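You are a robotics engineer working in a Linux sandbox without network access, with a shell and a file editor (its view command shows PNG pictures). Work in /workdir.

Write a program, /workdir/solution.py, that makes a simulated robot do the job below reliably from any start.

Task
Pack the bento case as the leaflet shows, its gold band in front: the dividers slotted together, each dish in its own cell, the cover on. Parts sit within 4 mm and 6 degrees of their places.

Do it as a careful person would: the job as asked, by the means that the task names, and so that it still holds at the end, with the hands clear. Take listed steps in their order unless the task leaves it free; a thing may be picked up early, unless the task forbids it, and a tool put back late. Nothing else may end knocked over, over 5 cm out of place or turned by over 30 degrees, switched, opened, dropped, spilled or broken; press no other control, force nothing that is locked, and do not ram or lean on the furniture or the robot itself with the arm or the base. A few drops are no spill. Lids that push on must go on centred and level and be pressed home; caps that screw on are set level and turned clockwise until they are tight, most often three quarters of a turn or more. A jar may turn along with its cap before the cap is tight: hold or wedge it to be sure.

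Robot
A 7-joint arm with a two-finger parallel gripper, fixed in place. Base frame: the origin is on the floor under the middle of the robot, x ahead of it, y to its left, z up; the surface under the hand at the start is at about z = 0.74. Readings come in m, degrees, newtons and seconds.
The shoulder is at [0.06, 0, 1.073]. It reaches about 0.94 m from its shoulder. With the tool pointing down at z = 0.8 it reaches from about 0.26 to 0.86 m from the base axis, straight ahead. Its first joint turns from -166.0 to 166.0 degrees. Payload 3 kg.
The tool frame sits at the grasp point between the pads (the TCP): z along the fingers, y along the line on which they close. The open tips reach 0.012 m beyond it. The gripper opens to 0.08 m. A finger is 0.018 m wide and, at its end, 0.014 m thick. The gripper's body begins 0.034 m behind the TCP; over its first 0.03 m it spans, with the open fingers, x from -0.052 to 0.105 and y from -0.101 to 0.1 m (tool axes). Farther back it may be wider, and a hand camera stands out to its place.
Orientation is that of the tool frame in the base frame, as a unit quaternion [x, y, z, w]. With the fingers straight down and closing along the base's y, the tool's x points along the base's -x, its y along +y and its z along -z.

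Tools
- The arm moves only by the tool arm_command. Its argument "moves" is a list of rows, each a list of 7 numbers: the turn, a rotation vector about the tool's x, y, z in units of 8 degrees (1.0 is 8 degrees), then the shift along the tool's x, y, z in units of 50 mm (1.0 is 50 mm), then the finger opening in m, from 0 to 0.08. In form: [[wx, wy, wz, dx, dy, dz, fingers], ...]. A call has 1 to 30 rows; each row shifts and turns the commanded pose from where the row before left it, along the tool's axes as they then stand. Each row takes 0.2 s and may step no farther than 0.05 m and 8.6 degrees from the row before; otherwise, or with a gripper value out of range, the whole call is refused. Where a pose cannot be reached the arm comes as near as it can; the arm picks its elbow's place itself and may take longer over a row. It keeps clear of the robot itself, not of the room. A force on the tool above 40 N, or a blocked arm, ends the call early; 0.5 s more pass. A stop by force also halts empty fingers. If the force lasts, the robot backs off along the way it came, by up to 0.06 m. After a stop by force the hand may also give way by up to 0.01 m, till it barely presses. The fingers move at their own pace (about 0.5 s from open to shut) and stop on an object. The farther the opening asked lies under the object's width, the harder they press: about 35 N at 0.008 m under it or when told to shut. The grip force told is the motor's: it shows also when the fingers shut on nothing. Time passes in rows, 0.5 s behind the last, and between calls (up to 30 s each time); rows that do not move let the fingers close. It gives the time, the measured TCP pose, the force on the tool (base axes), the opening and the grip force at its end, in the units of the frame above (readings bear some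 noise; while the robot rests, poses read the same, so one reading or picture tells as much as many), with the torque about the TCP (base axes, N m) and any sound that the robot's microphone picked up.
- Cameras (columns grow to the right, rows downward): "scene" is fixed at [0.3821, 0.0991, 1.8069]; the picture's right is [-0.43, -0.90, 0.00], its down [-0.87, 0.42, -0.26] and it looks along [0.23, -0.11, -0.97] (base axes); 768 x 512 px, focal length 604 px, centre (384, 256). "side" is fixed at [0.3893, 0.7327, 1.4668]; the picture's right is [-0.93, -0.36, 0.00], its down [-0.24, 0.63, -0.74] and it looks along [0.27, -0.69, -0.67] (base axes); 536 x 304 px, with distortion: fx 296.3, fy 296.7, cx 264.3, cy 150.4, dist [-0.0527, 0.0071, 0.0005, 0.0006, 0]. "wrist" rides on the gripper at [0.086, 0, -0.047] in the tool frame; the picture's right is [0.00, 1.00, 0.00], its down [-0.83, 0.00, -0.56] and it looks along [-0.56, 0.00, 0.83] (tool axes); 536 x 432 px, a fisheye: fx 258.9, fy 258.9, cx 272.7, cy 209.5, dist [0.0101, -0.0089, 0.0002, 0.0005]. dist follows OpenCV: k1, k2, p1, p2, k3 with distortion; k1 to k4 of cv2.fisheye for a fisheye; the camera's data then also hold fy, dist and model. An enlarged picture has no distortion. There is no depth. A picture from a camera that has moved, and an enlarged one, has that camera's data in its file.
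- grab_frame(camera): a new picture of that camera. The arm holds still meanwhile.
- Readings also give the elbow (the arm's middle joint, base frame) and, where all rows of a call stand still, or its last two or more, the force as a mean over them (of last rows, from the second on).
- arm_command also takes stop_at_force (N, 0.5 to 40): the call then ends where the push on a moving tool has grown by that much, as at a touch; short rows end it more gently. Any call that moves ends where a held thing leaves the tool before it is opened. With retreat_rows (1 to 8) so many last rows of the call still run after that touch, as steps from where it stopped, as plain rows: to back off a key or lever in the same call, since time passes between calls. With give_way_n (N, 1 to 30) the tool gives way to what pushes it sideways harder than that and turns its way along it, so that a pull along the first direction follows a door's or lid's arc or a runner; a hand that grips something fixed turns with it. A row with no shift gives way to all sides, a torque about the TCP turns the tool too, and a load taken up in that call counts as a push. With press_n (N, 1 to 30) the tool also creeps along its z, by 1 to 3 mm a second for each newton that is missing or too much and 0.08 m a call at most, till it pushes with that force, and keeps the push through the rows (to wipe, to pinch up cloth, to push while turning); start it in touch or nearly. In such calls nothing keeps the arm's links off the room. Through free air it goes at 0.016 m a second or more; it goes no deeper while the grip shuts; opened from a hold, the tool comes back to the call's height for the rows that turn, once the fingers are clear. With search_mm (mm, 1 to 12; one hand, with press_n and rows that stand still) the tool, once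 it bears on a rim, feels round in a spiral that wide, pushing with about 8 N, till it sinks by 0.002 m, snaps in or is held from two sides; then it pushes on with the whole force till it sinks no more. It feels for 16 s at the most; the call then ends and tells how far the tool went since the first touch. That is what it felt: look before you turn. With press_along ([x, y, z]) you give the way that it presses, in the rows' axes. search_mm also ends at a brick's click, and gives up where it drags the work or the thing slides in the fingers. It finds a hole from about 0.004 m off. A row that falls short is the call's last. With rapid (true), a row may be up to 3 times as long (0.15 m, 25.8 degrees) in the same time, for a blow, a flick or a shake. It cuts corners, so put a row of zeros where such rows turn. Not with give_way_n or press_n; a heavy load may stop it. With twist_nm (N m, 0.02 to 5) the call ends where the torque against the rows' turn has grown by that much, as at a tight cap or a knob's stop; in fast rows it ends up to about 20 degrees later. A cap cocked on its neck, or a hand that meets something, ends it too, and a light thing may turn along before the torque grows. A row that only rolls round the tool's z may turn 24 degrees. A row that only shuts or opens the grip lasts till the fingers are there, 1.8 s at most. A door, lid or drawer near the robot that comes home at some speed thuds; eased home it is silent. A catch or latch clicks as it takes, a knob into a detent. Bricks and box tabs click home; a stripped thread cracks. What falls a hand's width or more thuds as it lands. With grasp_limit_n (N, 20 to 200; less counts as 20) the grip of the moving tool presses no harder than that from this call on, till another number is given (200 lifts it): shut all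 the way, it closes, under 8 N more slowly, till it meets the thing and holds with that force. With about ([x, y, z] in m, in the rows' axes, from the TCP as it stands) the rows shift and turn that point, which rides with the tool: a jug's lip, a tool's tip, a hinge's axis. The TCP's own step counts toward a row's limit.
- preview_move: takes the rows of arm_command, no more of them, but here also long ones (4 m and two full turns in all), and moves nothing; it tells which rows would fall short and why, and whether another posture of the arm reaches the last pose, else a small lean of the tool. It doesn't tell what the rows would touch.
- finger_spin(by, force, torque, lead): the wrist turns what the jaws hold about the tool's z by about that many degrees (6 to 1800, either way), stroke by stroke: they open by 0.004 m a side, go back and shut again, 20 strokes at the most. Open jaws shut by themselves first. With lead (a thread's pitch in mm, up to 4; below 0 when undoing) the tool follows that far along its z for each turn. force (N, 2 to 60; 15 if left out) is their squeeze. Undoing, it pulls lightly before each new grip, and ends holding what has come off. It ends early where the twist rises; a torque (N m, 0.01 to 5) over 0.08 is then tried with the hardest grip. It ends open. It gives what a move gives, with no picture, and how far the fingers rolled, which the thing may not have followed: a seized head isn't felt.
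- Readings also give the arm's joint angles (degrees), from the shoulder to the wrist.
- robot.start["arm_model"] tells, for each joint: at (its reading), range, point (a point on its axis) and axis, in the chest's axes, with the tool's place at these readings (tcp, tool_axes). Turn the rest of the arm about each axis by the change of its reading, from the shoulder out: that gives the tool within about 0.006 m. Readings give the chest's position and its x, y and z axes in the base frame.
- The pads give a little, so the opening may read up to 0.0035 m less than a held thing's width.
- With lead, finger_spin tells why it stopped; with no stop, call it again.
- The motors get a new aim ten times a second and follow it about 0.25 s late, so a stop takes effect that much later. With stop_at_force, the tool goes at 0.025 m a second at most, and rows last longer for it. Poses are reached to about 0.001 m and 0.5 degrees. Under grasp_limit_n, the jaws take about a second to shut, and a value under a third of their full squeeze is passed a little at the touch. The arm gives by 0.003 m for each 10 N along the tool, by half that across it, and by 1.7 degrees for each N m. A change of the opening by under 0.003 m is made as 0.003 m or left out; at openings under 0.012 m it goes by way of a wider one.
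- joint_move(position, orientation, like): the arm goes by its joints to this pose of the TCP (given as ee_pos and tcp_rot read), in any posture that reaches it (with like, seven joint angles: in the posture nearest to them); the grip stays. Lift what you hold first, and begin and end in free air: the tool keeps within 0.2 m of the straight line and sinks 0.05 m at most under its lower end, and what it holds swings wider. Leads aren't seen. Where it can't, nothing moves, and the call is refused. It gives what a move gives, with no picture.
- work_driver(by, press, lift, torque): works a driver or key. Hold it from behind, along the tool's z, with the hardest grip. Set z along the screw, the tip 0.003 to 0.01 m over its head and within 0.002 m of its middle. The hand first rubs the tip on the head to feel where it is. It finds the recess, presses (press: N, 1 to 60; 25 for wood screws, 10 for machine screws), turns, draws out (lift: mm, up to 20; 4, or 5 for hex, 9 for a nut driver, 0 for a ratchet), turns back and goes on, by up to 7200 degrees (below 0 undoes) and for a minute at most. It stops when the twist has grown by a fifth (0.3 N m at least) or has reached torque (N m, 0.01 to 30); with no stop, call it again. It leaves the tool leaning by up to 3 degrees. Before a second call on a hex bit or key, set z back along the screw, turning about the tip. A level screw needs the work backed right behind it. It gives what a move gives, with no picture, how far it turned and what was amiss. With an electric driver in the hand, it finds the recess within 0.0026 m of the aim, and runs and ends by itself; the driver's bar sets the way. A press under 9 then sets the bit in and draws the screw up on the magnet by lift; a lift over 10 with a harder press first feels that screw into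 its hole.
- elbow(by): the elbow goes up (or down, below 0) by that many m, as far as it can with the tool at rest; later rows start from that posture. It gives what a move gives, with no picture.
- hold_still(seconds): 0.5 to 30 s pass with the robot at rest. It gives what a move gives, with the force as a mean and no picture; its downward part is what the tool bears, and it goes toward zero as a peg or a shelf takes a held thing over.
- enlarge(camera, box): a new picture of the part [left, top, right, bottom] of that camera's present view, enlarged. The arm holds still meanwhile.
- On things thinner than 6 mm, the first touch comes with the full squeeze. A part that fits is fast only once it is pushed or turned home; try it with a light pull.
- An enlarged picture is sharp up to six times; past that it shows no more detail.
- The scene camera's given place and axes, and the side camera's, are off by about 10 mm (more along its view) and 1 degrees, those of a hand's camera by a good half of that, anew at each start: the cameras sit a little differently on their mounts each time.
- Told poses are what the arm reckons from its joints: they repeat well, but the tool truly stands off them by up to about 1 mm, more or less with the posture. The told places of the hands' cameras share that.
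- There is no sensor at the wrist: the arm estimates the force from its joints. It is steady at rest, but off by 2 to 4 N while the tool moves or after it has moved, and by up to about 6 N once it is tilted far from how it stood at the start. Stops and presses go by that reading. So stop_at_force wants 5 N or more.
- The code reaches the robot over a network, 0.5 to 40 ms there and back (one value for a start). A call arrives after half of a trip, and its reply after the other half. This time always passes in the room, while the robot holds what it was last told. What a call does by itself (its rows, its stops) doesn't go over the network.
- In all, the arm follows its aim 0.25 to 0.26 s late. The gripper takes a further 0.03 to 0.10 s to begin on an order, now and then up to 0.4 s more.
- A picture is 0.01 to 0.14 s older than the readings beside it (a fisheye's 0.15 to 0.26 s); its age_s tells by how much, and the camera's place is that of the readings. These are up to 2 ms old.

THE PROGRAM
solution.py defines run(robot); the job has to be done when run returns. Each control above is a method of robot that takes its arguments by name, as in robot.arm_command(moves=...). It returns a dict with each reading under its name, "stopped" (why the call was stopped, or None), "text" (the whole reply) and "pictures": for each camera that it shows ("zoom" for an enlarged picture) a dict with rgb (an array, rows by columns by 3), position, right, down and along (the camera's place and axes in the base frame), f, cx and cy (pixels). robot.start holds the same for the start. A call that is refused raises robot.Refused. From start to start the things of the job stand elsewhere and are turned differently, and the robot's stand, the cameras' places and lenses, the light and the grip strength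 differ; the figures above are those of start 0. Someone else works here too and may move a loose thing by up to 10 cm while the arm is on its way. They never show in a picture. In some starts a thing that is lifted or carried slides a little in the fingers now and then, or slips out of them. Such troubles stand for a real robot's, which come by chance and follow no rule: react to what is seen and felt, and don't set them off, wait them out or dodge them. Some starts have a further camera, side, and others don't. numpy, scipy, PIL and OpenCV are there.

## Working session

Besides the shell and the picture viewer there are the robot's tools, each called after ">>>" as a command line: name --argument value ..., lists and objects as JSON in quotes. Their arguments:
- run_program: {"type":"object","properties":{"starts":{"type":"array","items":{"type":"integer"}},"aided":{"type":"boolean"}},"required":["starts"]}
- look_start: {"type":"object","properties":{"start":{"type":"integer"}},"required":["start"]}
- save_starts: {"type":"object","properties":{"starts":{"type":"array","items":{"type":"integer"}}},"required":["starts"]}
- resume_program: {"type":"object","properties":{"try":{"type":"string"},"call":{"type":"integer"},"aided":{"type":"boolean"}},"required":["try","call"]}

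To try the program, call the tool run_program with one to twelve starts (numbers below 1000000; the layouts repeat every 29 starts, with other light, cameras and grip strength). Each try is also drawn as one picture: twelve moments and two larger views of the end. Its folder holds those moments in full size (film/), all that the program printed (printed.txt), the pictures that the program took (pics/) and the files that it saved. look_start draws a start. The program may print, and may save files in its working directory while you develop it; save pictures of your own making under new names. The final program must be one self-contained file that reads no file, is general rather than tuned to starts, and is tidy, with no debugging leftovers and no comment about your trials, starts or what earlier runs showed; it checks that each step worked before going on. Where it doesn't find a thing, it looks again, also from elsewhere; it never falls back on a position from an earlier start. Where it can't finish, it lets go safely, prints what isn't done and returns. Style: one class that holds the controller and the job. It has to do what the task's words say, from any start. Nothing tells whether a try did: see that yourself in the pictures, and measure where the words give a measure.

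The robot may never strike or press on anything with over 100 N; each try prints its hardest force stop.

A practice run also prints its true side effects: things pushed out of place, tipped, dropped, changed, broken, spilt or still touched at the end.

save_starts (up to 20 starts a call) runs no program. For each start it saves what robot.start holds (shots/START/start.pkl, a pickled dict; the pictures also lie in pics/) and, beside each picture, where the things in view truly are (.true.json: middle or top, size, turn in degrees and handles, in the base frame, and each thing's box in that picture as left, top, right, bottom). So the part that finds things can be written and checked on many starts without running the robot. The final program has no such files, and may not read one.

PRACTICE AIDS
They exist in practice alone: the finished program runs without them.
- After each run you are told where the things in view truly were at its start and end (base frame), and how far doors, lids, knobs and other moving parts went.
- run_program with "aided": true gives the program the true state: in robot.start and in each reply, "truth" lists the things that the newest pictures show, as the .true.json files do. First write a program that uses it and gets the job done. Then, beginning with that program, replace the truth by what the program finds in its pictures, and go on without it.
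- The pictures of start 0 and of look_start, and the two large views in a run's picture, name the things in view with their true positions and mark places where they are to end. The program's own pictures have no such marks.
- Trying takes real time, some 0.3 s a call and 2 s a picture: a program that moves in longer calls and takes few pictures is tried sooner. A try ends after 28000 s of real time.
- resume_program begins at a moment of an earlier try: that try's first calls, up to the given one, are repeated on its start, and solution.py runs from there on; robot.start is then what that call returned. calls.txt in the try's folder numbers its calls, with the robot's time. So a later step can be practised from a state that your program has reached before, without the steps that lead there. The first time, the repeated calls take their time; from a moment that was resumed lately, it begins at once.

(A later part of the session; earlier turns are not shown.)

```bash
cd /workdir; ls; wc -l src/*.py dev/*.py; cat mk.sh; cat src/b_robot.py
```

```text
dev
mk.sh
pics
runs
shots
solution.py
src
start0
tmp
   340 src/a_geom.py
    66 src/a_parts.py
    75 src/a_parts2.py
    75 src/a_parts3.py
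   270 src/b_robot.py
   121 src/c_dividers.py
   142 src/d_dishes.py
    99 src/e_cover.py
    18 dev/c1.py
    18 dev/c2.py
    21 dev/c3.py
    15 dev/c4.py
    22 dev/d1.py
    41 dev/d2.py
    19 dev/dv.py
    29 dev/e1.py
    36 dev/e10.py
    32 dev/e11.py
    16 dev/e12.py
    40 dev/e2.py
    27 dev/e3.py
    28 dev/e4.py
    14 dev/e5.py
    53 dev/e6.py
     8 dev/e7.py
     8 dev/e8.py
    12 dev/e9.py
    11 dev/ed.py
    37 dev/fit1.py
    11 dev/full.py
    31 dev/hook.py
    49 dev/kin.py
    15 dev/l1.py
    55 dev/lib.py
    42 dev/m2.py
    21 dev/m3.py
    15 dev/mont.py
     9 dev/sh.py
    14 dev/sm.py
     4 dev/t0.py
    51 dev/t1.py
    24 dev/t2.py
    17 dev/t3.py
    13 dev/t4.py
     8 dev/t5.py
     9 dev/t6.py
    10 dev/t7.py
    14 dev/t8.py
    12 dev/t9.py
    47 dev/vis0.py
  2164 total
#!/bin/bash
cd /workdir; cat src/a_*.py src/[b-z]_*.py dev/hook.py dev/$1.py > solution.py; python -c "import ast;ast.parse(open('solution.py').read())"


class BentoPacker:
    """The controller and the job."""

    class Slipped(Exception):
        """The held thing has left the fingers."""

    def __init__(self, robot):
        self.robot = robot
        self.reading = self.at_rest = robot.start
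        self.aim, self.aim_is_rough = self.tool(), True
        self.opening, self.holding = 0.08, False
        self.lens = robot.start['pictures']['wrist']
        self.on_tool = inv(self.aim) @ camera_of(self.lens)
        self.mount = np.eye(4)
        self.white = np.ones(3)
        self.table = TABLE
        self.case = self.rack = self.tray = None
        self.dishes = {}

    # ------------------------------------------------------------ moving

    def tool(self):
        frame = pose(self.reading['ee_pos'])
        frame[:3, :3] = Rotation.from_quat(self.reading['tcp_rot']).as_matrix()
        return frame

    def command(self, rows, **options):
        self.reading = self.robot.arm_command(moves=[[*map(float, row), self.opening] for row in rows], **options)
        if self.holding and self.reading['grip_width'] < 0.001:
            self.holding, self.aim, self.aim_is_rough = False, self.tool(), True
            self.note('SLIPPED', self.aim[:3, 3])
            raise self.Slipped
        return not self.reading['stopped'] and 'out of reach' not in self.reading['text']

    def move(self, *targets, pace=0.04, **options):
        """Goes through the poses by straight ways, at most pace a row. False if it was stopped or fell short."""
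        way = [self.aim]
        for target in targets:
            probe = between(way[-1], target, (0.0, 0.01))
            rate = six_of(inv(probe[0]) @ probe[1]) * 100
            count = max(np.linalg.norm(rate[:3]) / pace, np.linalg.norm(rate[3:]) / (8 * DEG), 1e-6)
            steps = np.ones(math.ceil(count)) if count <= 1 else np.r_[0.5, np.ones(math.ceil(count) - 1), 0.5]
            way += between(way[-1], target, np.cumsum(steps) / steps.sum())
        steps = [six_of(inv(a) @ b) for a, b in zip(way, way[1:])]
        rows = [np.r_[step[3:] / (8 * DEG), step[:3] / 0.05] for step in steps]
        through = all(self.command(rows[k:k + 30], **options) for k in range(0, len(rows), 30))
        self.aim = way[-1] if through else self.tool()
        self.aim_is_rough |= not through
        off = six_of(inv(way[-1]) @ self.tool())
        return through and np.linalg.norm(off[:3]) < 0.004 and np.linalg.norm(off[3:]) < 2 * DEG

    def settle(self):
        """Lets the arm come to rest, so that a picture and the readings agree."""
        if self.reading is not self.at_rest:
            self.at_rest = self.reading = self.robot.hold_still(seconds=1.0)

    def lower(self, target, force=12):
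        """Goes slowly down to the pose unless something is in the way; gives the height that is left."""
        for _ in range(2):
            if self.move(target, pace=0.005, stop_at_force=force):
                break
        return self.tool()[2, 3] - target[2, 3]

    def grasp(self, width, slack):
        """Shuts the fingers; True if they now hold something of that width."""
        self.opening = 0.0
        self.command([np.zeros(6)] * 2)
        self.holding = abs(self.reading['grip_width'] - width) < slack
        self.note('grasp' if self.holding else 'MISSED', self.reading['grip_width'] * 1e3, self.reading['finger_force'])
        return self.holding

    def release(self, opening):
        """Opens the fingers and draws them up."""
        self.opening, self.holding = opening, False
        self.command([np.zeros(6)] * 2)
        self.move(shifted(self.aim, 0.028 * Z), pace=0.015)

    def unfold(self, target):
        """Goes to the pose by the joints, which makes the aim exact; an empty arm takes its elbow straight up."""
        upright = [bearing(target[:3, 3]) / DEG, 5.0, 0.0, 125.0, 0.0, 50.0, -wrist_turn(target) / DEG]
        try:
            self.reading = self.robot.joint_move(position=target[:3, 3].tolist(),
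                                                 orientation=Rotation.from_matrix(target[:3, :3]).as_quat().tolist(),
                                                 like=list(self.reading['joint angles']) if self.holding else upright)
            self.aim, self.aim_is_rough = target, False
        except self.robot.Refused:
            self.note('REFUSED')
            self.move(target)

    def travel(self, target, clear=CARRY, **options):
        """Goes up to the height clear over the table, across, and down to the pose."""
        if self.aim_is_rough or (abs(self.reading['joint angles'][2]) > 25 and not self.holding):
            self.move(at_height(self.aim, max(self.aim[2, 3], self.table + clear)))
            self.unfold(self.aim)
            self.note('SYNC', self.reading['joint angles'])
        for z in self.table + clear + np.array([0, 0.05]):
            self.move(*[at_height(t, z) for t in (self.aim, target) if t[2, 3] < z - 0.002], target, **options)
            if not self.reading['stopped']:
                return
        raise RuntimeError('something is in the way of the arm')

    # ------------------------------------------------------------ looking

    def snap(self, field=35 * DEG):
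        """An enlarged picture from the wrist, field to each side; the hand's own parts are marked as blockers."""
        self.settle()
        middle = np.array([self.lens['cx'], self.lens['cy']])
        half = min(self.lens['f'] * field, *middle, *(self.lens['rgb'].shape[1::-1] - middle))
        box = np.r_[middle - half, middle + half]
        view = view_of(self.robot.enlarge(camera='wrist', box=[int(v) for v in box])['pictures']['zoom'], self.white)
        view.camera = view.told @ self.mount
        view.tool = view.told @ inv(self.on_tool)
        half = self.reading['grip_width'] / 2
        view.blockers = [(view.tool @ pose((0, 0, -0.06)), (0.028, 0.11, 0.026))]
        for side in (-1, 1):
            view.blockers += [(view.tool @ pose((0, side * (half + 0.007), 0)), (0.012, 0.010, 0.015)),
                              (view.tool @ pose((0, side * (half + 0.02), -0.022)), (0.012, 0.014, 0.014))]
        return view

    def viewpoint(self, place, distance, pitch, heading=None):
        """The tool's pose from which the camera looks at the place, as steeply as pitch if the arm reaches."""
        heading = bearing(place) if heading is None else heading
        slant = math.acos(self.on_tool[2, 2])
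        for tilt in np.arange(pitch, 60 * DEG, 2 * DEG):
            tool = hand((0, 0, 0), heading, tilt - slant)
            tool = shifted(tool, place - apply(tool @ self.on_tool @ self.mount, distance * Z))
            if reachable(tool, 0.01):
                break
        return tool

    def look(self, place, distance, pitch, heading=None, field=35 * DEG):
        self.travel(self.viewpoint(place, distance, pitch, heading))
        return self.snap(field)

    def search(self, hint):
        """Wide pictures, one by one: of the hint, then of the table round the case."""
        ahead, far = bearing(self.case[:3, 3]), gap(self.case, pose(SHOULDER))
        yield self.look(hint, 0.36, 22 * DEG)
        for swing, more in ((30, 0.05), (-30, 0.05), (0, -0.1), (50, -0.05), (-50, -0.05)):
            place = apply(pose(SHOULDER * X, ahead + swing * DEG), (far + more, 0, self.case[2, 3]))
            yield self.look(place, 0.38, 25 * DEG)

    def row(self):
        """The case's pose, turned by quarters so that its y points away from the robot."""
        away = bearing(self.case[:3, 3]) - math.pi / 2
        return pose(self.case[:3, 3], away + wrap(yaw_of(self.case) - away, math.pi / 2))

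    def beside_case(self, left):
        """A place so far to the robot's left of the case."""
        return apply(self.row(), (-left, 0.02, 0))

    # ------------------------------------------------------------ the case

    def rough_case(self):
        """The case's pose in the scene camera's or the wrist's picture, or None."""
        rows, columns = self.robot.start['pictures']['scene']['rgb'].shape[:2]
        scene = view_of(self.robot.enlarge(camera='scene', box=[0, 0, columns, rows])['pictures']['zoom'])
        case, score = max((spot_case(view, self.table) for view in (scene, self.snap())), key=lambda match: match[1])
        self.note('rough case', score, case[:3, 3])
        return case if score > 0.45 else None

    def calibrate_on(self, rough):
        """Views the case from all round to learn its pose, the light's colour and the camera's mount."""
        self.unfold(self.viewpoint(rough[:3, 3], 0.32, 25 * DEG))
        table = self.snap().rgb[:150].reshape(-1, 3) * self.white
        tint = np.median(table[table.max(1) < 250], 0)
        self.white = tint / tint.mean()
        views = [self.snap()]
        case = facing_band(views[0], spot_case(views[0], self.table)[0])
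        for turn, pitch, distance in ((0, 44, 0.25), (-70, 14, 0.22), (0, 4, 0.22), (60, 30, 0.24), (120, 14, 0.22)):
            views.append(self.look(case[:3, 3], distance, pitch * DEG, bearing(case[:3, 3]) + turn * DEG))
        mount, case, support = calibrate(views, at_height(case, self.table + CASE_TOP))
        self.note('calibrated', support, six_of(mount) * [1e3, 1e3, 1e3, 57.3, 57.3, 57.3], case[:3, 3], yaw_of(case) / DEG)
        if support > 0.5:
            self.mount, self.case, self.table = mount, facing_band(views[3], case), case[2, 3] - CASE_TOP
        return support > 0.5

    def survey_case(self):
        """Searches for the case, from several places if need be, and calibrates the wrist camera on it."""
        for swing in (None, 0, 45, -40, 20):
            if swing is not None:
                self.unfold(hand(apply(pose(SHOULDER * X, swing * DEG), (0.42, 0, self.table + 0.32)), swing * DEG))
            rough = self.rough_case()
            if rough is not None and self.calibrate_on(rough):
                return
        raise RuntimeError('the case is not to be seen')

    def case_is_at(self, case):
        """Notes the case's new pose; the dishes in it have gone along."""
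        case = pose(np.r_[case[:2, 3], self.case[2, 3]], yaw_of(case))
        self.dishes.update({name: case @ inv(self.case) @ dish for name, dish in self.dishes.items() if self.in_case(dish[:3, 3])})
        self.case = case

    def sight_case(self, view):
        """Measures the case in this picture; False if it no longer stands there."""
        cups = [(shifted(dish, -0.0175 * Z), (0.022, 0.022, 0.0225)) for dish in self.dishes.values()]
        view = SimpleNamespace(**{**vars(view), 'blockers': view.blockers + cups})
        case, support = fit([view], self.case, case_outline, RED, [0.004, 0.004, 0.002, 0.002, 0.002, 0.03], (14, 6, 2))
        self.note('sight case', support, (six_of(inv(self.case) @ case) * 1e3)[[0, 1, 2, 5]])
        if support > 0.5:
            self.case_is_at(case)
        return support > 0.5

    def find_case(self):
        """Finds the case again after it was moved."""
        for view in self.search(self.case[:3, 3]):
            case, score = spot_case(view, self.table)
            if score > 0.45:
                self.case_is_at(pose(case[:3, 3], yaw_of(self.case) + wrap(yaw_of(case) - yaw_of(self.case), math.pi)))
                if self.sight_case(self.look(case[:3, 3], 0.24, 20 * DEG)):
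                    return
        raise RuntimeError('the case is not to be seen')

    def over_case(self, place):
        """Carries the tool high over this pose in the case's frame, wherever the case now stands."""
        for _ in range(3):
            self.travel(at_height(self.case @ place, self.table + CARRY))
            if self.sight_case(self.snap(42 * DEG)):
                return
            self.find_case()
        raise RuntimeError('the case does not stay in sight')

    def view_case(self, pitch):
        """A picture of the whole case, in which its pose is measured anew."""
        for _ in range(3):
            view = self.look(self.case[:3, 3], 0.27, pitch)
            if self.sight_case(view):
                return view
            self.find_case()
        raise RuntimeError('the case does not stay in sight')

    def slide_case(self, goal, side):
        """Takes the case by its near (side -1) or far (1) wall and slides it over the table: first the turn, then the shift."""
        start, turn = self.case, wrap(yaw_of(goal) - yaw_of(self.case))
        wall = WALL[int(abs(math.cos(yaw_of(self.row()) - yaw_of(start))) > 0.5)]
        grip = inv(start) @ self.row() @ hand((0, side * wall, -0.006), 0 if turn > 20 * DEG else math.pi)
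        self.opening = 0.024
        self.travel(shifted(start @ grip, 0.025 * Z))
        if self.lower(start @ grip) < 0.004 and self.grasp(CASE_OUTER[0] - CASE_INNER[0], 0.003):
            turning = [start @ pose(yaw=angle) for angle in np.linspace(0, turn, 2 + int(abs(turn) / (4 * DEG)))[1:]]
            with suppress(self.Slipped):
                self.move(*[case @ grip for case in (*turning, goal)], pace=0.015)
            self.case = pose(np.r_[(self.aim @ inv(grip))[:2, 3], start[2, 3]], yaw_of(self.aim @ inv(grip)))
        self.release(0.024)
        self.opening = 0.08
        self.view_case(15 * DEG)

    def set_out_case(self):
        """Finds the case. If its band is not in front, draws it out of the row, turns it and pushes it back."""
        self.tag = 'cal'
        self.survey_case()
        home = self.row()
        self.tag = 'turn'
        for _ in range(14):
            turn, out = wrap(yaw_of(home) - yaw_of(self.case)), gap(self.case, home)
            if abs(turn) < 15 * DEG and out < 0.01:
                return
            if abs(turn) < 15 * DEG:
                next_out = 0.1 if out > 0.13 else 0.0
            elif out < 0.18:
                next_out, turn = 0.1 if out < 0.07 else 0.2, 0.0
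            else:
                next_out, turn = 0.2, np.clip(turn, -95 * DEG, 95 * DEG)
            self.slide_case(pose(apply(home, -next_out * Y), yaw_of(self.case) + turn), 1 if min(out, next_out) > 0.07 else -1)
        raise RuntimeError('the case does not turn')

    def note(self, *what):
        print(f"[{self.reading['clock']:.0f}]", *[np.round(np.array(w, float), 4 if np.abs(w).max() < 1 else 2).tolist() if not isinstance(w, str) else w for w in what])
```

```bash
cd /workdir; cat src/c_dividers.py src/d_dishes.py
```

```text
    # ------------------------------------------------------------ the dividers

    def divider_grip(self, divider):
        """The most central, upright grip on the divider's top that the arm reaches."""
        grips = [(shift / 0.01 + lean / 2.5, divider @ hand((-shift, 0, 0.003 + lean * 1e-4), 0, lean * DEG))
                 for shift in np.arange(0.01, 0.071, 0.002) for lean in range(6)]
        return min(((cost + 99 * (not reachable(grip, 0.003)), grip) for cost, grip in grips), key=lambda g: g[0])[1]

    def grip_divider(self, kind, divider):
        """Takes a divider by its middle, first drawing it nearer along its rack if need be; gives its pose in the hand."""
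        for _ in range(3):
            self.opening = 0.013
            self.travel(shifted(self.divider_grip(divider), 0.045 * Z), clear=CARRY if gap(self.aim, divider) > 0.08 else 0.08)
            divider = fit_divider(self.snap(42 * DEG), kind, divider, 1.0)
            if divider is None:
                return None
            self.rack = divider[:3, 3]
            grip = self.divider_grip(divider)
            self.note('divider', divider[:3, 3], (six_of(inv(divider) @ grip) * 1e3)[0], math.asin(grip[2, 0]) / DEG)
            self.move(shifted(grip, 0.02 * Z))
            down = self.lower(grip) < 0.004
            self.settle()
            held = inv(self.tool()) @ divider
            if not (down and self.grasp(2 * DIVIDER_HALF, 0.0022)):
                self.release(0.013)
                return None
            too_far = -inv(held)[0, 3] - 0.01
            if too_far < 0.005:
                self.move(shifted(grip, 0.02 * Z), pace=0.01)
                return held
            drawn = divider @ pose(-(too_far + 0.004) * X)
            self.move(*[shifted(d @ inv(divider) @ grip, up * Z) for d, up in ((divider, 0.002), (drawn, 0.002), (drawn, 0))], pace=0.008)
            self.release(0.013)
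            divider = drawn
        return None

    def take_divider(self, kind):
        """Looks for a divider of that kind and takes it; gives its pose in the hand."""
        for view in self.search(self.rack):
            found = [divider for _, divider in spot_dividers(view, self.table, kind) if gap(divider, self.case) > 0.12]
            if found:
                away = bearing(found[0][:3, 3])
                held = self.grip_divider(kind, pose(found[0][:3, 3], away + wrap(yaw_of(found[0]) - away, math.pi)))
                if held is not None:
                    return held
        raise RuntimeError(f'no {kind} divider could be taken')

    def level_divider(self, held, slot):
        """Presses the held divider onto the wall that runs along it, which levels it; gives its new pose in the hand."""
        place = (math.copysign(WALL[0], slot[0, 3]), 0, 0) if slot[0, 3] else (0, -WALL[1], 0)
        rest = self.case @ pose(place, yaw_of(slot)) @ pose(DIVIDER_HEIGHT * Z)
        self.move(shifted(self.aim, 0.015 * Z), pace=0.005)
        self.travel(shifted(rest, 0.02 * Z) @ inv(held), clear=0.085, pace=0.02)
        self.move(shifted(rest, -0.006 * Z) @ inv(held), pace=0.003, stop_at_force=25)
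        sunk = rest[2, 3] - (self.tool() @ held)[2, 3]
        self.note('level', sunk * 1e3)
        held = inv(self.tool()) @ shifted(self.tool() @ held, sunk * Z)
        self.move(shifted(self.aim, 0.01 * Z), pace=0.005)
        return held

    def push_divider(self, held, seat):
        """Lowers the divider, swaying it until both ends have entered, and pushes it home. False if it stays up."""
        hold = pose(DIVIDER_HEIGHT * Z) @ inv(held)
        self.move(seat @ pose(-0.002 * Z) @ hold, pace=0.003, stop_at_force=15)
        sway = np.interp(np.arange(1, 31), (0, 3, 10, 18, 26, 30), (0, 0.0025, -0.003, 0.0035, -0.0035, 0))
        if self.move(*[seat @ pose((0, y, -0.002 - 0.00025 * k)) @ hold for k, y in enumerate(sway)], stop_at_force=15):
            self.lower(seat @ pose(-0.0015 * Z) @ inv(held))
        proud = (self.tool() @ held)[2, 3] - seat[2, 3]
        self.note('PROUD', proud * 1e3)
        return proud < 0.005

    def slot_divider(self, kind, held, slot):
        """Brings the held divider into its slots, measuring it against the case just above them."""
        self.over_case(slot @ inv(held))
        for aside in (0, 0, 0.0008, -0.0008, 0, 0.0015, -0.0015):
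            self.travel(self.case @ slot @ pose((DIVIDER_HEIGHT + 0.012) * Z) @ inv(held), clear=0.07, pace=0.025)
            view = self.snap(42 * DEG)
            divider = fit_divider(view, kind, view.tool @ held, inv(held)[0, 3] - 0.012)
            if divider is not None:
                view.blockers.append((divider @ pose(-0.012 * Z), (0.096, 0.004, 0.014)))
                self.note('held', (six_of(inv(view.tool @ held) @ divider) * 1e3)[[0, 1, 5]])
                held = inv(view.tool) @ divider
            if not self.sight_case(view):
                self.over_case(slot @ inv(held))
            elif self.push_divider(held, self.case @ slot @ pose(aside * Y)):
                self.release(0.014)
                return
            else:
                held = self.level_divider(held, slot)
        raise RuntimeError(f'a {kind} divider does not go into its slots')

    def divider_at(self, kind, slot):
        """The pose of the divider that stands in these slots, seen from aside to tell its height; None if there is none."""
        self.over_case(slot @ hand((0, math.copysign(0.08, -slot[:2, 3] @ slot[:2, 1]), 0), 0))
        seat = self.case @ slot @ pose((DIVIDER_TOP - CASE_TOP) * Z)
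        divider, support = fit([self.snap(42 * DEG)], seat, divider_outline(kind), YELLOWISH,
                               [1e-5, 1e-5, 0.01, 1e-5, 0.1, 1e-5], (8, 4, 2))
        self.note('SEATED', support, [(divider - seat)[2] @ (x, 0, 0, 1) * 1e3 for x in (-0.085, 0.085)])
        return divider if support > 0.5 else None

    def place_divider(self, kind, slot):
        standing = None
        for _ in range(4):
            with suppress(self.Slipped):
                held = self.take_divider(kind) if standing is None else self.grip_divider(kind, standing)
                if held is not None:
                    self.slot_divider(kind, held, slot)
            standing = self.divider_at(kind, slot)
            if standing is not None and standing[2, 3] + 0.085 * abs(standing[2, 0]) < self.table + DIVIDER_TOP + 0.003:
                return
        raise RuntimeError(f'a {kind} divider does not stay in its slots')

    def fit_dividers(self):
        self.rack = self.beside_case(0.38)
        for kind, offset in (('green', SLOTS[1]), ('green', -SLOTS[1]), ('pale', -SLOTS[0]), ('pale', SLOTS[0])):
            self.tag = kind
            slot = pose((0, offset, 0)) if kind == 'green' else pose((offset, 0, 0), math.pi / 2)
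            if math.cos(yaw_of(self.case @ slot) - bearing(self.case[:3, 3]) - 45 * DEG) < 0:
                slot = slot @ pose(yaw=math.pi)
            self.place_divider(kind, slot)

    # ------------------------------------------------------------ the dishes

    def cell(self, name):
        """The dish's place in the case's frame."""
        return pose(np.r_[np.multiply(DISHES[name][0], CELL), RIM_IN_CASE - CASE_TOP])

    def in_case(self, place):
        return (np.abs(apply(inv(self.case), place)[:2]) < CASE_INNER).all()

    def see_dishes(self, view, centre, half):
        """Notes where the dishes in this part of the picture stand; gives their names."""
        seen = []
        for level in (RIM_ON_TRAY, RIM_IN_CASE):
            for name, dish in spot_dishes(view, np.r_[centre[:2], self.table + level], half).items():
                if self.in_case(dish[:3, 3]) == (level == RIM_IN_CASE):
                    self.dishes[name] = pose(dish[:3, 3], yaw_of(self.dishes.get(name, self.tray)))
                    seen.append(name)
        return seen

    def survey_dishes(self):
        """Finds the tray by its dishes, and the turn that they have in common."""
        self.opening = 0.08
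        self.tray = pose(self.beside_case(-0.27), yaw_of(self.row()))
        for view in self.search(self.tray[:3, 3]):
            seen = self.see_dishes(view, aim_point(view, self.table), 0.3)
            turns = [wrap(pattern_yaw(view, name, self.dishes[name]) - yaw_of(self.tray))
                     for name in seen if DISHES[name][3] < 4 and name not in PATTERN_SLACK]
            if len(turns) > 2:
                self.tray = pose(np.mean([self.dishes[name][:3, 3] for name in seen], 0), yaw_of(self.tray) + np.median(turns))
                break
        self.dishes = {name: pose(dish[:3, 3], yaw_of(self.tray)) for name, dish in self.dishes.items()}
        self.note('dishes', len(self.dishes), yaw_of(self.tray) / DEG)

    def find_dish(self, name):
        """Finds a dish again that is not where it was."""
        hint = self.dishes.get(name, self.tray)[:3, 3]
        self.opening = 0.08
        if not any(name in self.see_dishes(view, aim_point(view, self.table), 0.3) for view in self.search(hint)):
            raise RuntimeError(f'the {name} dish is not to be seen')

    def sight_dish(self, name):
        """Measures the dish from above; False if it is no longer near its noted place."""
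        view, before = self.snap(42 * DEG), self.dishes[name]
        if self.in_case(before[:3, 3]) and not self.sight_case(view):
            self.find_case()
            return False
        if name not in self.see_dishes(view, before[:3, 3], 0.09):
            return False
        self.dishes[name] = pose(self.dishes[name][:3, 3], pattern_yaw(view, name, self.dishes[name]))
        self.note('sight', name, (six_of(inv(before) @ self.dishes[name]) * [1e3, 1e3, 1, 1, 1, 57.3])[[0, 1, 5]])
        return gap(before, self.dishes[name]) < 0.015

    def dish_grip(self, name):
        """The best way to take the dish: the tool's pose, the dish's pose in it, and whether that serves for its cell.

        In the cell the fingers have to stand in opposite corners. A dish too far off for that is first set nearer.
        """
        dish, goal = self.dishes[name], self.case @ self.cell(name)
        others = np.array([other[:2, 3] for key, other in self.dishes.items() if key != name] + [(9, 9)])
        repeats, corner = DISHES[name][3], math.atan2(*CELL)
        as_on_tray = abs(wrap(yaw_of(dish) - yaw_of(self.tray))) < 10 * DEG
        direct = product([True], range(repeats), (corner, -corner, math.pi - corner, corner - math.pi), range(-15, 13, 3))
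        nearer = product([False], [0], np.arange(0, 360, 15) * DEG, range(-30, 13, 3))
        options = []
        for serves, turn, heading, lean in (*direct, *nearer):
            grip = hand(abs(lean) * 1e-4 * Z, heading, lean * DEG)
            take = dish @ pose(yaw=2 * math.pi * turn / repeats) @ grip
            put = goal @ grip if serves else pose(self.tray[:3, 3], yaw_of(dish)) @ grip
            if all(reachable(tool, 0.003) and reachable(at_height(tool, self.table + CARRY)) for tool in (take, put)):
                room = np.linalg.norm(apply(take, FINGER_OUTLINE)[:, None, :2] - others, axis=-1).min() - DISH_RADIUS
                body = apply(inv(self.row()) @ take, HAND_OUTLINE)
                toward_leaflet = np.minimum(body[:, 1] - 0.17, 0.27 - np.abs(body[:, 0])).max()
                cost = (5 * (not serves) + 8 * (turn > 0 and as_on_tray) + abs(lean) / 10 + abs(wrist_turn(take)) / 6
                        + 2000 * max(0, 0.004 - room) + 100 * max(0, toward_leaflet))
                options.append((cost, take, inv(grip), serves))
        if not options:
            raise RuntimeError(f'the {name} dish is out of reach')
        return min(options, key=lambda option: option[0])[1:]

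    def set_down(self, held, place):
        """Lowers the held dish onto its place; False if it comes to bear higher up."""
        self.travel(shifted(place, 0.031 * Z) @ inv(held))
        proud = self.lower(shifted(place, -0.0015 * Z) @ inv(held))
        self.note('set down', proud * 1e3, self.reading['grip_width'], (six_of(inv(place) @ self.tool() @ held) * [1e3, 1e3, 1e3, 57.3, 57.3, 57.3]))
        return proud < 0.009

    def move_dish(self, name):
        """Takes the dish by its sides and puts it into its cell, or back where it stood if it does not go in."""
        take, held, serves = self.dish_grip(name)
        self.note('grip', name, serves, wrist_turn(take) / DEG, math.asin(take[2, 0]) / DEG, wrap(yaw_of(take @ held) - yaw_of(self.dishes[name])) / DEG)
        self.opening = 0.056
        self.travel(shifted(take, 0.024 * Z))
        if self.lower(take) < 0.004 and self.grasp(2 * DISH_RADIUS, 0.005):
            self.note('took', six_of(inv(take @ held) @ self.tool() @ held) * [1e3, 1e3, 1e3, 57.3, 57.3, 57.3], self.reading['joint angles'])
            del self.dishes[name]
            with suppress(self.Slipped):
                self.move(shifted(self.aim, 0.03 * Z), pace=0.012)
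                if serves:
                    self.over_case(self.cell(name) @ inv(held))
                if not self.set_down(held, self.case @ self.cell(name) if serves else pose(self.tray[:3, 3], yaw_of(take @ held))):
                    self.set_down(held, take @ held)
            place = (self.aim @ held)[:3, 3]
            level = self.table + (RIM_IN_CASE if self.in_case(place) else RIM_ON_TRAY)
            self.dishes[name] = at_height(pose(place, yaw_of(self.aim @ held)), level)
        self.release(0.056)

    def dish_in_place(self, name, slack):
        off = six_of(inv(self.case @ self.cell(name)) @ self.dishes[name])
        return math.hypot(*off[:2]) < slack and abs(off[5]) < 4.5 * DEG

    def pack_dish(self, name):
        for _ in range(9):
            if name in self.dishes:
                self.opening = 0.056
                above = gap(self.aim, self.dishes[name]) < 0.02
                self.travel(at_height(self.aim if above else self.dish_grip(name)[0], self.table + CARRY))
            if name not in self.dishes or not self.sight_dish(name):
                self.find_dish(name)
            elif self.dish_in_place(name, 0.0024):
                self.note('PACKED', name, (six_of(inv(self.case @ self.cell(name)) @ self.dishes[name]) * [1e3, 1e3, 1, 1, 1, 57.3])[[0, 1, 5]])
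                return
            else:
                self.move_dish(name)
        raise RuntimeError(f'the {name} dish does not get into its cell')

    def pack_dishes(self):
        """Packs the nearest dishes first, then looks the case over and sets right what is amiss."""
        self.tag = 'tray'
        self.survey_dishes()
        amiss = DISHES
        for _ in range(3):
            for name in sorted(amiss, key=lambda name: gap(self.dishes.get(name, self.tray), pose(SHOULDER))):
                self.tag = name.split()[0]
                self.pack_dish(name)
            self.opening = 0.08
            self.tag = 'all'
            seen = self.see_dishes(self.view_case(5 * DEG), self.case[:3, 3], 0.09)
            amiss = [name for name in DISHES if name not in seen or not self.dish_in_place(name, 0.0034)]
            self.note('AMISS', str(amiss))
            if not amiss:
                return
        raise RuntimeError(f'not in their cells: {", ".join(amiss)}')
```

```bash
cd /workdir; cat src/a_geom.py
```

```text
"""Packs the bento case: four dividers, nine dishes and the cover."""
import math
from contextlib import suppress
from itertools import product
from types import SimpleNamespace

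import cv2
import numpy as np
from scipy.ndimage import map_coordinates, maximum_filter
from scipy.optimize import minimize
from scipy.spatial.transform import Rotation

DEG = math.pi / 180
X, Y, Z = np.eye(3)

# The arm (m).
SHOULDER = np.array([0.06, 0.0, 1.073])
WRIST_BACK, WRIST_ASIDE = 0.207, 0.088   # from the TCP to the wrist's centre
STRETCH = 0.706                          # shoulder to wrist with the elbow still bent
TURN_RANGE = (-105 * DEG, 190 * DEG)     # of the hand against the arm's own bearing
TIP = 0.012                              # the finger tips reach this far beyond the TCP
HAND_OUTLINE = np.array([(x, side * y, -0.034) for x, y in ((0.105, 0.03), (0.028, 0.1), (-0.028, 0.1), (-0.052, 0.025))
                         for side in (-1, 1)])
FINGER_OUTLINE = np.array([(x, y, 0) for x in (-0.009, 0, 0.009) for y in (-0.043, -0.03, 0.03, 0.043)])   # open round a dish
TABLE = 0.74
CARRY = 0.15                             # the TCP's height over the table on its ways

# The case. Its frame lies in the middle of the walls' top, the gold band on the -y side.
CASE_TOP, CASE_DEPTH = 0.032, 0.024
CASE_OUTER, CASE_INNER = (0.0968, 0.0893), (0.0892, 0.0817)
WALL = (0.093, 0.0855)
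SLOTS = (0.03033, 0.02783)
BAND = 0.024


# ---------------------------------------------------------------- geometry

def pose(place=(0, 0, 0), yaw=0.0):
    """A level 4x4 pose."""
    c, s = math.cos(yaw), math.sin(yaw)
    return np.array([[c, -s, 0, place[0]], [s, c, 0, place[1]], [0, 0, 1, place[2]], [0, 0, 0, 1.0]])


def nudge(six):
    """The pose made of a shift and a rotation vector."""
    out = np.eye(4)
    out[:3, :3], out[:3, 3] = cv2.Rodrigues(np.array(six[3:6], float))[0], six[:3]
    return out


def six_of(frame):
    return np.r_[frame[:3, 3], Rotation.from_matrix(frame[:3, :3]).as_rotvec()]


def apply(frame, points):
    return np.asarray(points) @ frame[:3, :3].T + frame[:3, 3]


def inv(frame):
    return np.linalg.inv(frame)


def shifted(frame, by):
    return pose(by) @ frame


def at_height(frame, z):
    return shifted(frame, (z - frame[2, 3]) * Z)


def yaw_of(frame):
    return math.atan2(-frame[0, 1], frame[1, 1])


def wrap(angle, period=2 * math.pi):
    return (angle + period / 2) % period - period / 2


def gap(a, b):
    """The level distance between two poses."""
    return math.hypot(*(a[:2, 3] - b[:2, 3]))


def bearing(place):
    return math.atan2(place[1] - SHOULDER[1], place[0] - SHOULDER[0])


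def hand(place, heading, lean=0.0):
    """The tool pointing down, its camera looking along heading, its fingers leaning that way."""
    return pose(place, heading) @ nudge([0, 0, 0, 0, math.pi - lean, 0])


def wrist_turn(tool):
    """The hand's heading against the arm's bearing, within the last joint's range."""
    middle = sum(TURN_RANGE) / 2
    return middle + wrap(yaw_of(tool) - bearing(tool[:3, 3]) - middle)


def reachable(tool, margin=0.0):
    axis = tool[:3, 2]
    arm = tool[:3, 3] - WRIST_BACK * axis - SHOULDER
    along = arm @ axis
    stretch = math.hypot(along, np.linalg.norm(arm - along * axis) - WRIST_ASIDE)
    return stretch < STRETCH - margin and TURN_RANGE[0] < wrist_turn(tool) < TURN_RANGE[1]


def between(start, end, shares):
    """Poses on the straight way from start to end; the wrist turns the way that its range allows."""
    yaws = [bearing(t[:3, 3]) + wrist_turn(t) for t in (start, end)]
    first, last = (pose(yaw=-yaw)[:3, :3] @ t[:3, :3] for yaw, t in zip(yaws, (start, end)))
    tilt = Rotation.from_matrix(first.T @ last).as_rotvec()
    way = []
    for share in shares:
        step = pose(start[:3, 3] + share * (end[:3, 3] - start[:3, 3]), yaws[0] + share * (yaws[1] - yaws[0]))
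        step[:3, :3] = step[:3, :3] @ first @ Rotation.from_rotvec(share * tilt).as_matrix()
        way.append(step)
    return way


def solve(residuals, start, spread, scale):
    """Robust least squares; each unknown is drawn toward zero with the given spread."""
    x, spread = np.array(start, float), np.asarray(spread, float)
    for _ in range(4):
        r = residuals(x)
        slope = np.stack([(residuals(x + 1e-6 * e) - r) / 1e-6 for e in np.eye(len(x))], 1)
        weighted = slope.T / (1 + (r / scale) ** 2)
        x -= np.linalg.solve(weighted @ slope + np.diag(spread ** -2), weighted @ r + x / spread ** 2)
    return x


# ---------------------------------------------------------------- pictures

def camera_of(picture):
    """The camera's pose as the robot tells it."""
    u, _, vt = np.linalg.svd(np.array([picture['right'], picture['down'], picture['along']], float).T)
    frame = pose(picture['position'])
    frame[:3, :3] = u @ vt
    return frame


def view_of(picture, white=(1.0, 1.0, 1.0)):
    """An enlarged (hence undistorted) picture with its colour cast taken out."""
    rgb = cv2.GaussianBlur(picture['rgb'].astype(np.float32), (0, 0), 0.7) / np.float32(white)
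    told = camera_of(picture)
    return SimpleNamespace(rgb=rgb, told=told, camera=told, f=picture['f'], blockers=[],
                           centre=np.array([picture['cx'], picture['cy']]) - 0.5)


def project(view, points):
    local = (points - view.camera[:3, 3]) @ view.camera[:3, :3]
    return view.centre + view.f * local[..., :2] / np.maximum(local[..., 2:], 1e-3)


def sample(image, pixels):
    """The picture's values at these places, NaN outside of it."""
    pixels = np.clip(pixels, -9, 9999).astype(np.float32)
    grid = pixels.reshape(-1, pixels.shape[-2], 2)
    values = cv2.remap(image, grid[..., 0], grid[..., 1], cv2.INTER_LINEAR, borderValue=(np.nan,) * 3)
    return values.reshape(pixels.shape[:-1] + image.shape[2:])


def visible(view, points):
    """Which points lie in the picture and not behind one of its blockers (pose, half sizes)."""
    pixels = project(view, points)
    seen = ((pixels > 3) & (pixels < np.array(view.rgb.shape[1::-1]) - 4)).all(-1)
    for frame, half in view.blockers:
        eye = apply(inv(frame), view.camera[:3, 3])
        ray = apply(inv(frame), points) - eye + 1e-12
        a, b = (-np.array(half) - eye) / ray, (np.array(half) - eye) / ray
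        enter, leave = np.minimum(a, b).max(-1), np.maximum(a, b).min(-1)
        seen &= ~((enter < leave) & (enter < 1) & (leave > 0))
    return seen


def plan_view(view, frame, half, step):
    """The picture laid onto the frame's xy plane, and the point that each of its cells shows."""
    ticks = np.arange(-round(half / step), round(half / step) + 1) * step
    points = apply(frame, np.stack([*np.meshgrid(ticks, ticks), np.zeros((len(ticks),) * 2)], -1))
    shrink = step * view.f / np.linalg.norm(frame[:3, 3] - view.camera[:3, 3])
    rgb = cv2.GaussianBlur(view.rgb, (0, 0), 0.4 * shrink) if shrink > 1.5 else view.rgb
    return sample(rgb, project(view, points)), points


def aim_point(view, z):
    """Where the middle of the picture meets the level z."""
    ray = view.camera[:3, :3] @ np.r_[(np.array(view.rgb.shape[1::-1]) / 2 - view.centre) / view.f, 1]
    return view.camera[:3, 3] + ray * (z - view.camera[2, 3]) / min(ray[2], -0.3)


def line(start, end, normal, count):
    """Edge samples: rows of point, tangent and outward normal."""
    start, end = np.array(start, float), np.array(end, float)
    points = start + np.linspace(0, 1, count)[:, None] * (end - start)
    return np.hstack([points, np.tile(np.r_[(end - start) / np.linalg.norm(end - start), normal], (count, 1))])


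def circle(radius, z, sign=1, count=60):
    angles = np.arange(count) * 2 * math.pi / count
    out = np.stack([np.cos(angles), np.sin(angles), np.zeros(count)], 1)
    return np.hstack([radius * out + z * Z, np.cross(Z, out), sign * out])


def find_edges(view, frame, outline, mix, reach):
    """Finds the outline's edges in the picture, at most reach pixels from where the frame puts them.

    mix weighs the colours into a value that falls outward; with None any change of colour counts.
    """
    edges = outline(apply(inv(frame), view.camera[:3, 3]))
    edges = edges[visible(view, apply(frame, edges[:, :3]))]
    if not len(edges):
        return SimpleNamespace(points=np.zeros((0, 3)), pixels=np.zeros((0, 2)), across=np.zeros((0, 2)), sought=0)
    pixels, ahead, outside = (project(view, apply(frame, edges[:, :3] + 1e-4 * d))
                              for d in (0, edges[:, 3:6], edges[:, 6:9]))
    across = (ahead - pixels)[:, ::-1] * [-1, 1]
    across *= (np.where((across * (outside - pixels)).sum(1) < 0, -1, 1) / np.linalg.norm(across, axis=1))[:, None]
    along = across[:, ::-1] * [-1, 1]
    ticks = np.arange(-reach - 1.5, reach + 1.6, 0.5)
    strip = pixels[:, None] + ticks[:, None] * across[:, None]
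    profile = np.mean([sample(view.rgb, strip + k * along[:, None]) for k in (-2, -1, 0, 1, 2)], 0)
    fall = np.nan_to_num(profile[:, :-4] - profile[:, 4:])
    fall = np.linalg.norm(fall, axis=2) if mix is None else fall @ np.float32(mix)
    best = (fall * np.exp(-0.3 * (ticks[2:-2] / reach) ** 2))[:, 1:-1].argmax(1) + 1
    before, peak, after = (fall[np.arange(len(fall)), best + k] for k in (-1, 0, 1))
    offset = ticks[2:-2][best] + np.clip(0.25 * (after - before) / np.maximum(2 * peak - before - after, 1e-3), -1, 1)
    good = peak > max(3.0, 0.15 * np.percentile(peak, 80))
    return SimpleNamespace(points=edges[good, :3], pixels=(pixels + offset[:, None] * across)[good],
                           across=across[good], sought=len(edges))


def misfit(view, frame, found):
    return ((project(view, apply(frame, found.points)) - found.pixels) * found.across).sum(1)


def fit(views, guess, outline, mix, spread, reaches):
    """Moves a thing's pose until its outline lies on the pictures' edges.

    Gives the pose and the share of the outline that the pictures bear out.
    """
    x = np.zeros(6)
    for reach in reaches:
        found = [find_edges(view, guess @ nudge(x), outline, mix, reach) for view in views]

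        def residuals(six):
            return np.concatenate([misfit(v, guess @ nudge(six), f) for v, f in zip(views, found)])

        x = solve(residuals, x, spread, max(0.5, reach / 5))
    return guess @ nudge(x), np.sum(np.abs(residuals(x)) < 1.0) / max(20, sum(f.sought for f in found))


def chroma(rgb):
    rgb = np.nan_to_num(np.asarray(rgb, np.float32)) + 2
    return rgb / rgb.sum(-1, keepdims=True)


def likeness(rgb, colour, tolerance):
    """1 where the picture has that colour, however bright, falling to 0 beyond the tolerance."""
    return np.clip(1.6 - np.linalg.norm(chroma(rgb) - chroma(colour), axis=-1) / tolerance, 0, 1)


def correlate(image, kernel):
    return cv2.filter2D(np.nan_to_num(image), -1, np.float32(kernel / kernel.sum()), borderType=cv2.BORDER_CONSTANT)


# ---------------------------------------------------------------- the case

RED = (1, -1, 0)


def case_rim(eye):
    """The outer top edges of those red walls that stand out against the table as seen from eye."""
    edges = [np.zeros((0, 9))]
    for axis, (out, along) in enumerate(((X, Y), (Y, X))):
        for side in (out, -out):
            wall, end = side * CASE_OUTER[axis], along * (CASE_INNER[1 - axis] - 0.004)
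            if (eye - wall) @ side < 0.003:
                edge = line(wall - end, wall + end, side, 40)
                edges.append(edge[np.abs(edge[:, 0]) > BAND + 0.004])
    return np.vstack(edges)


def case_outline(eye):
    """The rim and the walls' inner top edges."""
    edges = [case_rim(eye)]
    for axis, (out, along) in enumerate(((X, Y), (Y, X))):
        for side in (out, -out):
            lip, end = side * CASE_INNER[axis], along * (CASE_INNER[1 - axis] - 0.004)
            edge = line(lip - end, lip + end, -side, 34)
            edges.append(edge[np.abs(np.abs(edge[:, :3] @ along) - SLOTS[1 - axis]) > 0.006])
    return np.vstack(edges)


def spot_case(view, table):
    """The best match for the red frame anywhere in the picture, and its score (1 is perfect)."""
    step = 0.003
    rgb, points = plan_view(view, pose(aim_point(view, table + CASE_TOP)), 0.6, step)
    red = np.clip(((rgb[..., 0] - rgb[..., 1:].max(-1)) / (rgb[..., 0] + 15) - 0.2) * 5, 0, 1)
    grid = np.stack([*np.meshgrid(*[np.arange(-55, 56) * step] * 2), np.zeros((111, 111))], -1)
    best = (-1.0, None)
    for yaw in np.arange(0, 180, 3) * DEG:
        beyond = (np.abs(apply(pose(yaw=-yaw), grid)[..., :2]) - CASE_OUTER).max(-1)
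        score = correlate(red, np.abs(beyond + 0.004) < 0.004) - correlate(red, np.abs(beyond - 0.012) < 0.004)
        if score.max() > best[0]:
            best = (score.max(), pose(points.reshape(-1, 3)[score.argmax()], yaw))
    return best[1], best[0]


def facing_band(view, case):
    """The case's pose turned by quarters so that the gold band lies on its -y side."""
    points = np.array([[(x, -y, 0) for x in np.linspace(-0.018, 0.018, 15)] for y in np.arange(0.08, 0.104, 0.0005)])
    turned = [case @ pose(yaw=k * math.pi / 2) for k in range(4)]
    rgbs = [np.nan_to_num(sample(view.rgb, project(view, apply(frame, points)))) for frame in turned]
    return turned[np.argmax([(rgb[..., 1] - rgb[..., 2]).mean(1).max() for rgb in rgbs])]


def calibrate(views, case):
    """Finds together how the camera sits on its mount and where the case stands, and how well that fits."""
    spread = np.r_[[0.012] * 3, [DEG] * 3, 0.1, 0.1, 0.002, 1e-4, 1e-4, 1.0]
    x = np.zeros(12)

    def placed(twelve):
        for view in views:
            view.camera = view.told @ nudge(twelve[:6])
        return case @ nudge(twelve[6:])

    def residuals(twelve):
        frame = placed(twelve)
        return np.concatenate([misfit(view, frame, f) for view, f in zip(views, found)])

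    found, guess = [], placed(x)
    for view in views:
        own = fit([view], guess, case_rim, RED, [0.02, 0.02, 0.015, 1e-3, 1e-3, 0.1], (28, 14, 6, 3))[0]
        found.append(find_edges(view, own, case_rim, RED, 2))
    for scale in (10, 3, 1):
        x = solve(residuals, x, spread, scale)
    for reach in (4, 2.5):
        found = [find_edges(view, placed(x), case_outline, RED, reach) for view in views]
        x = solve(residuals, x, spread, 0.7)
    frame = placed(x)
    support = min(np.sum(np.abs(misfit(v, frame, f)) < 1.3) / max(40, f.sought) for v, f in zip(views, found))
    return nudge(x[:6]), frame, support
```

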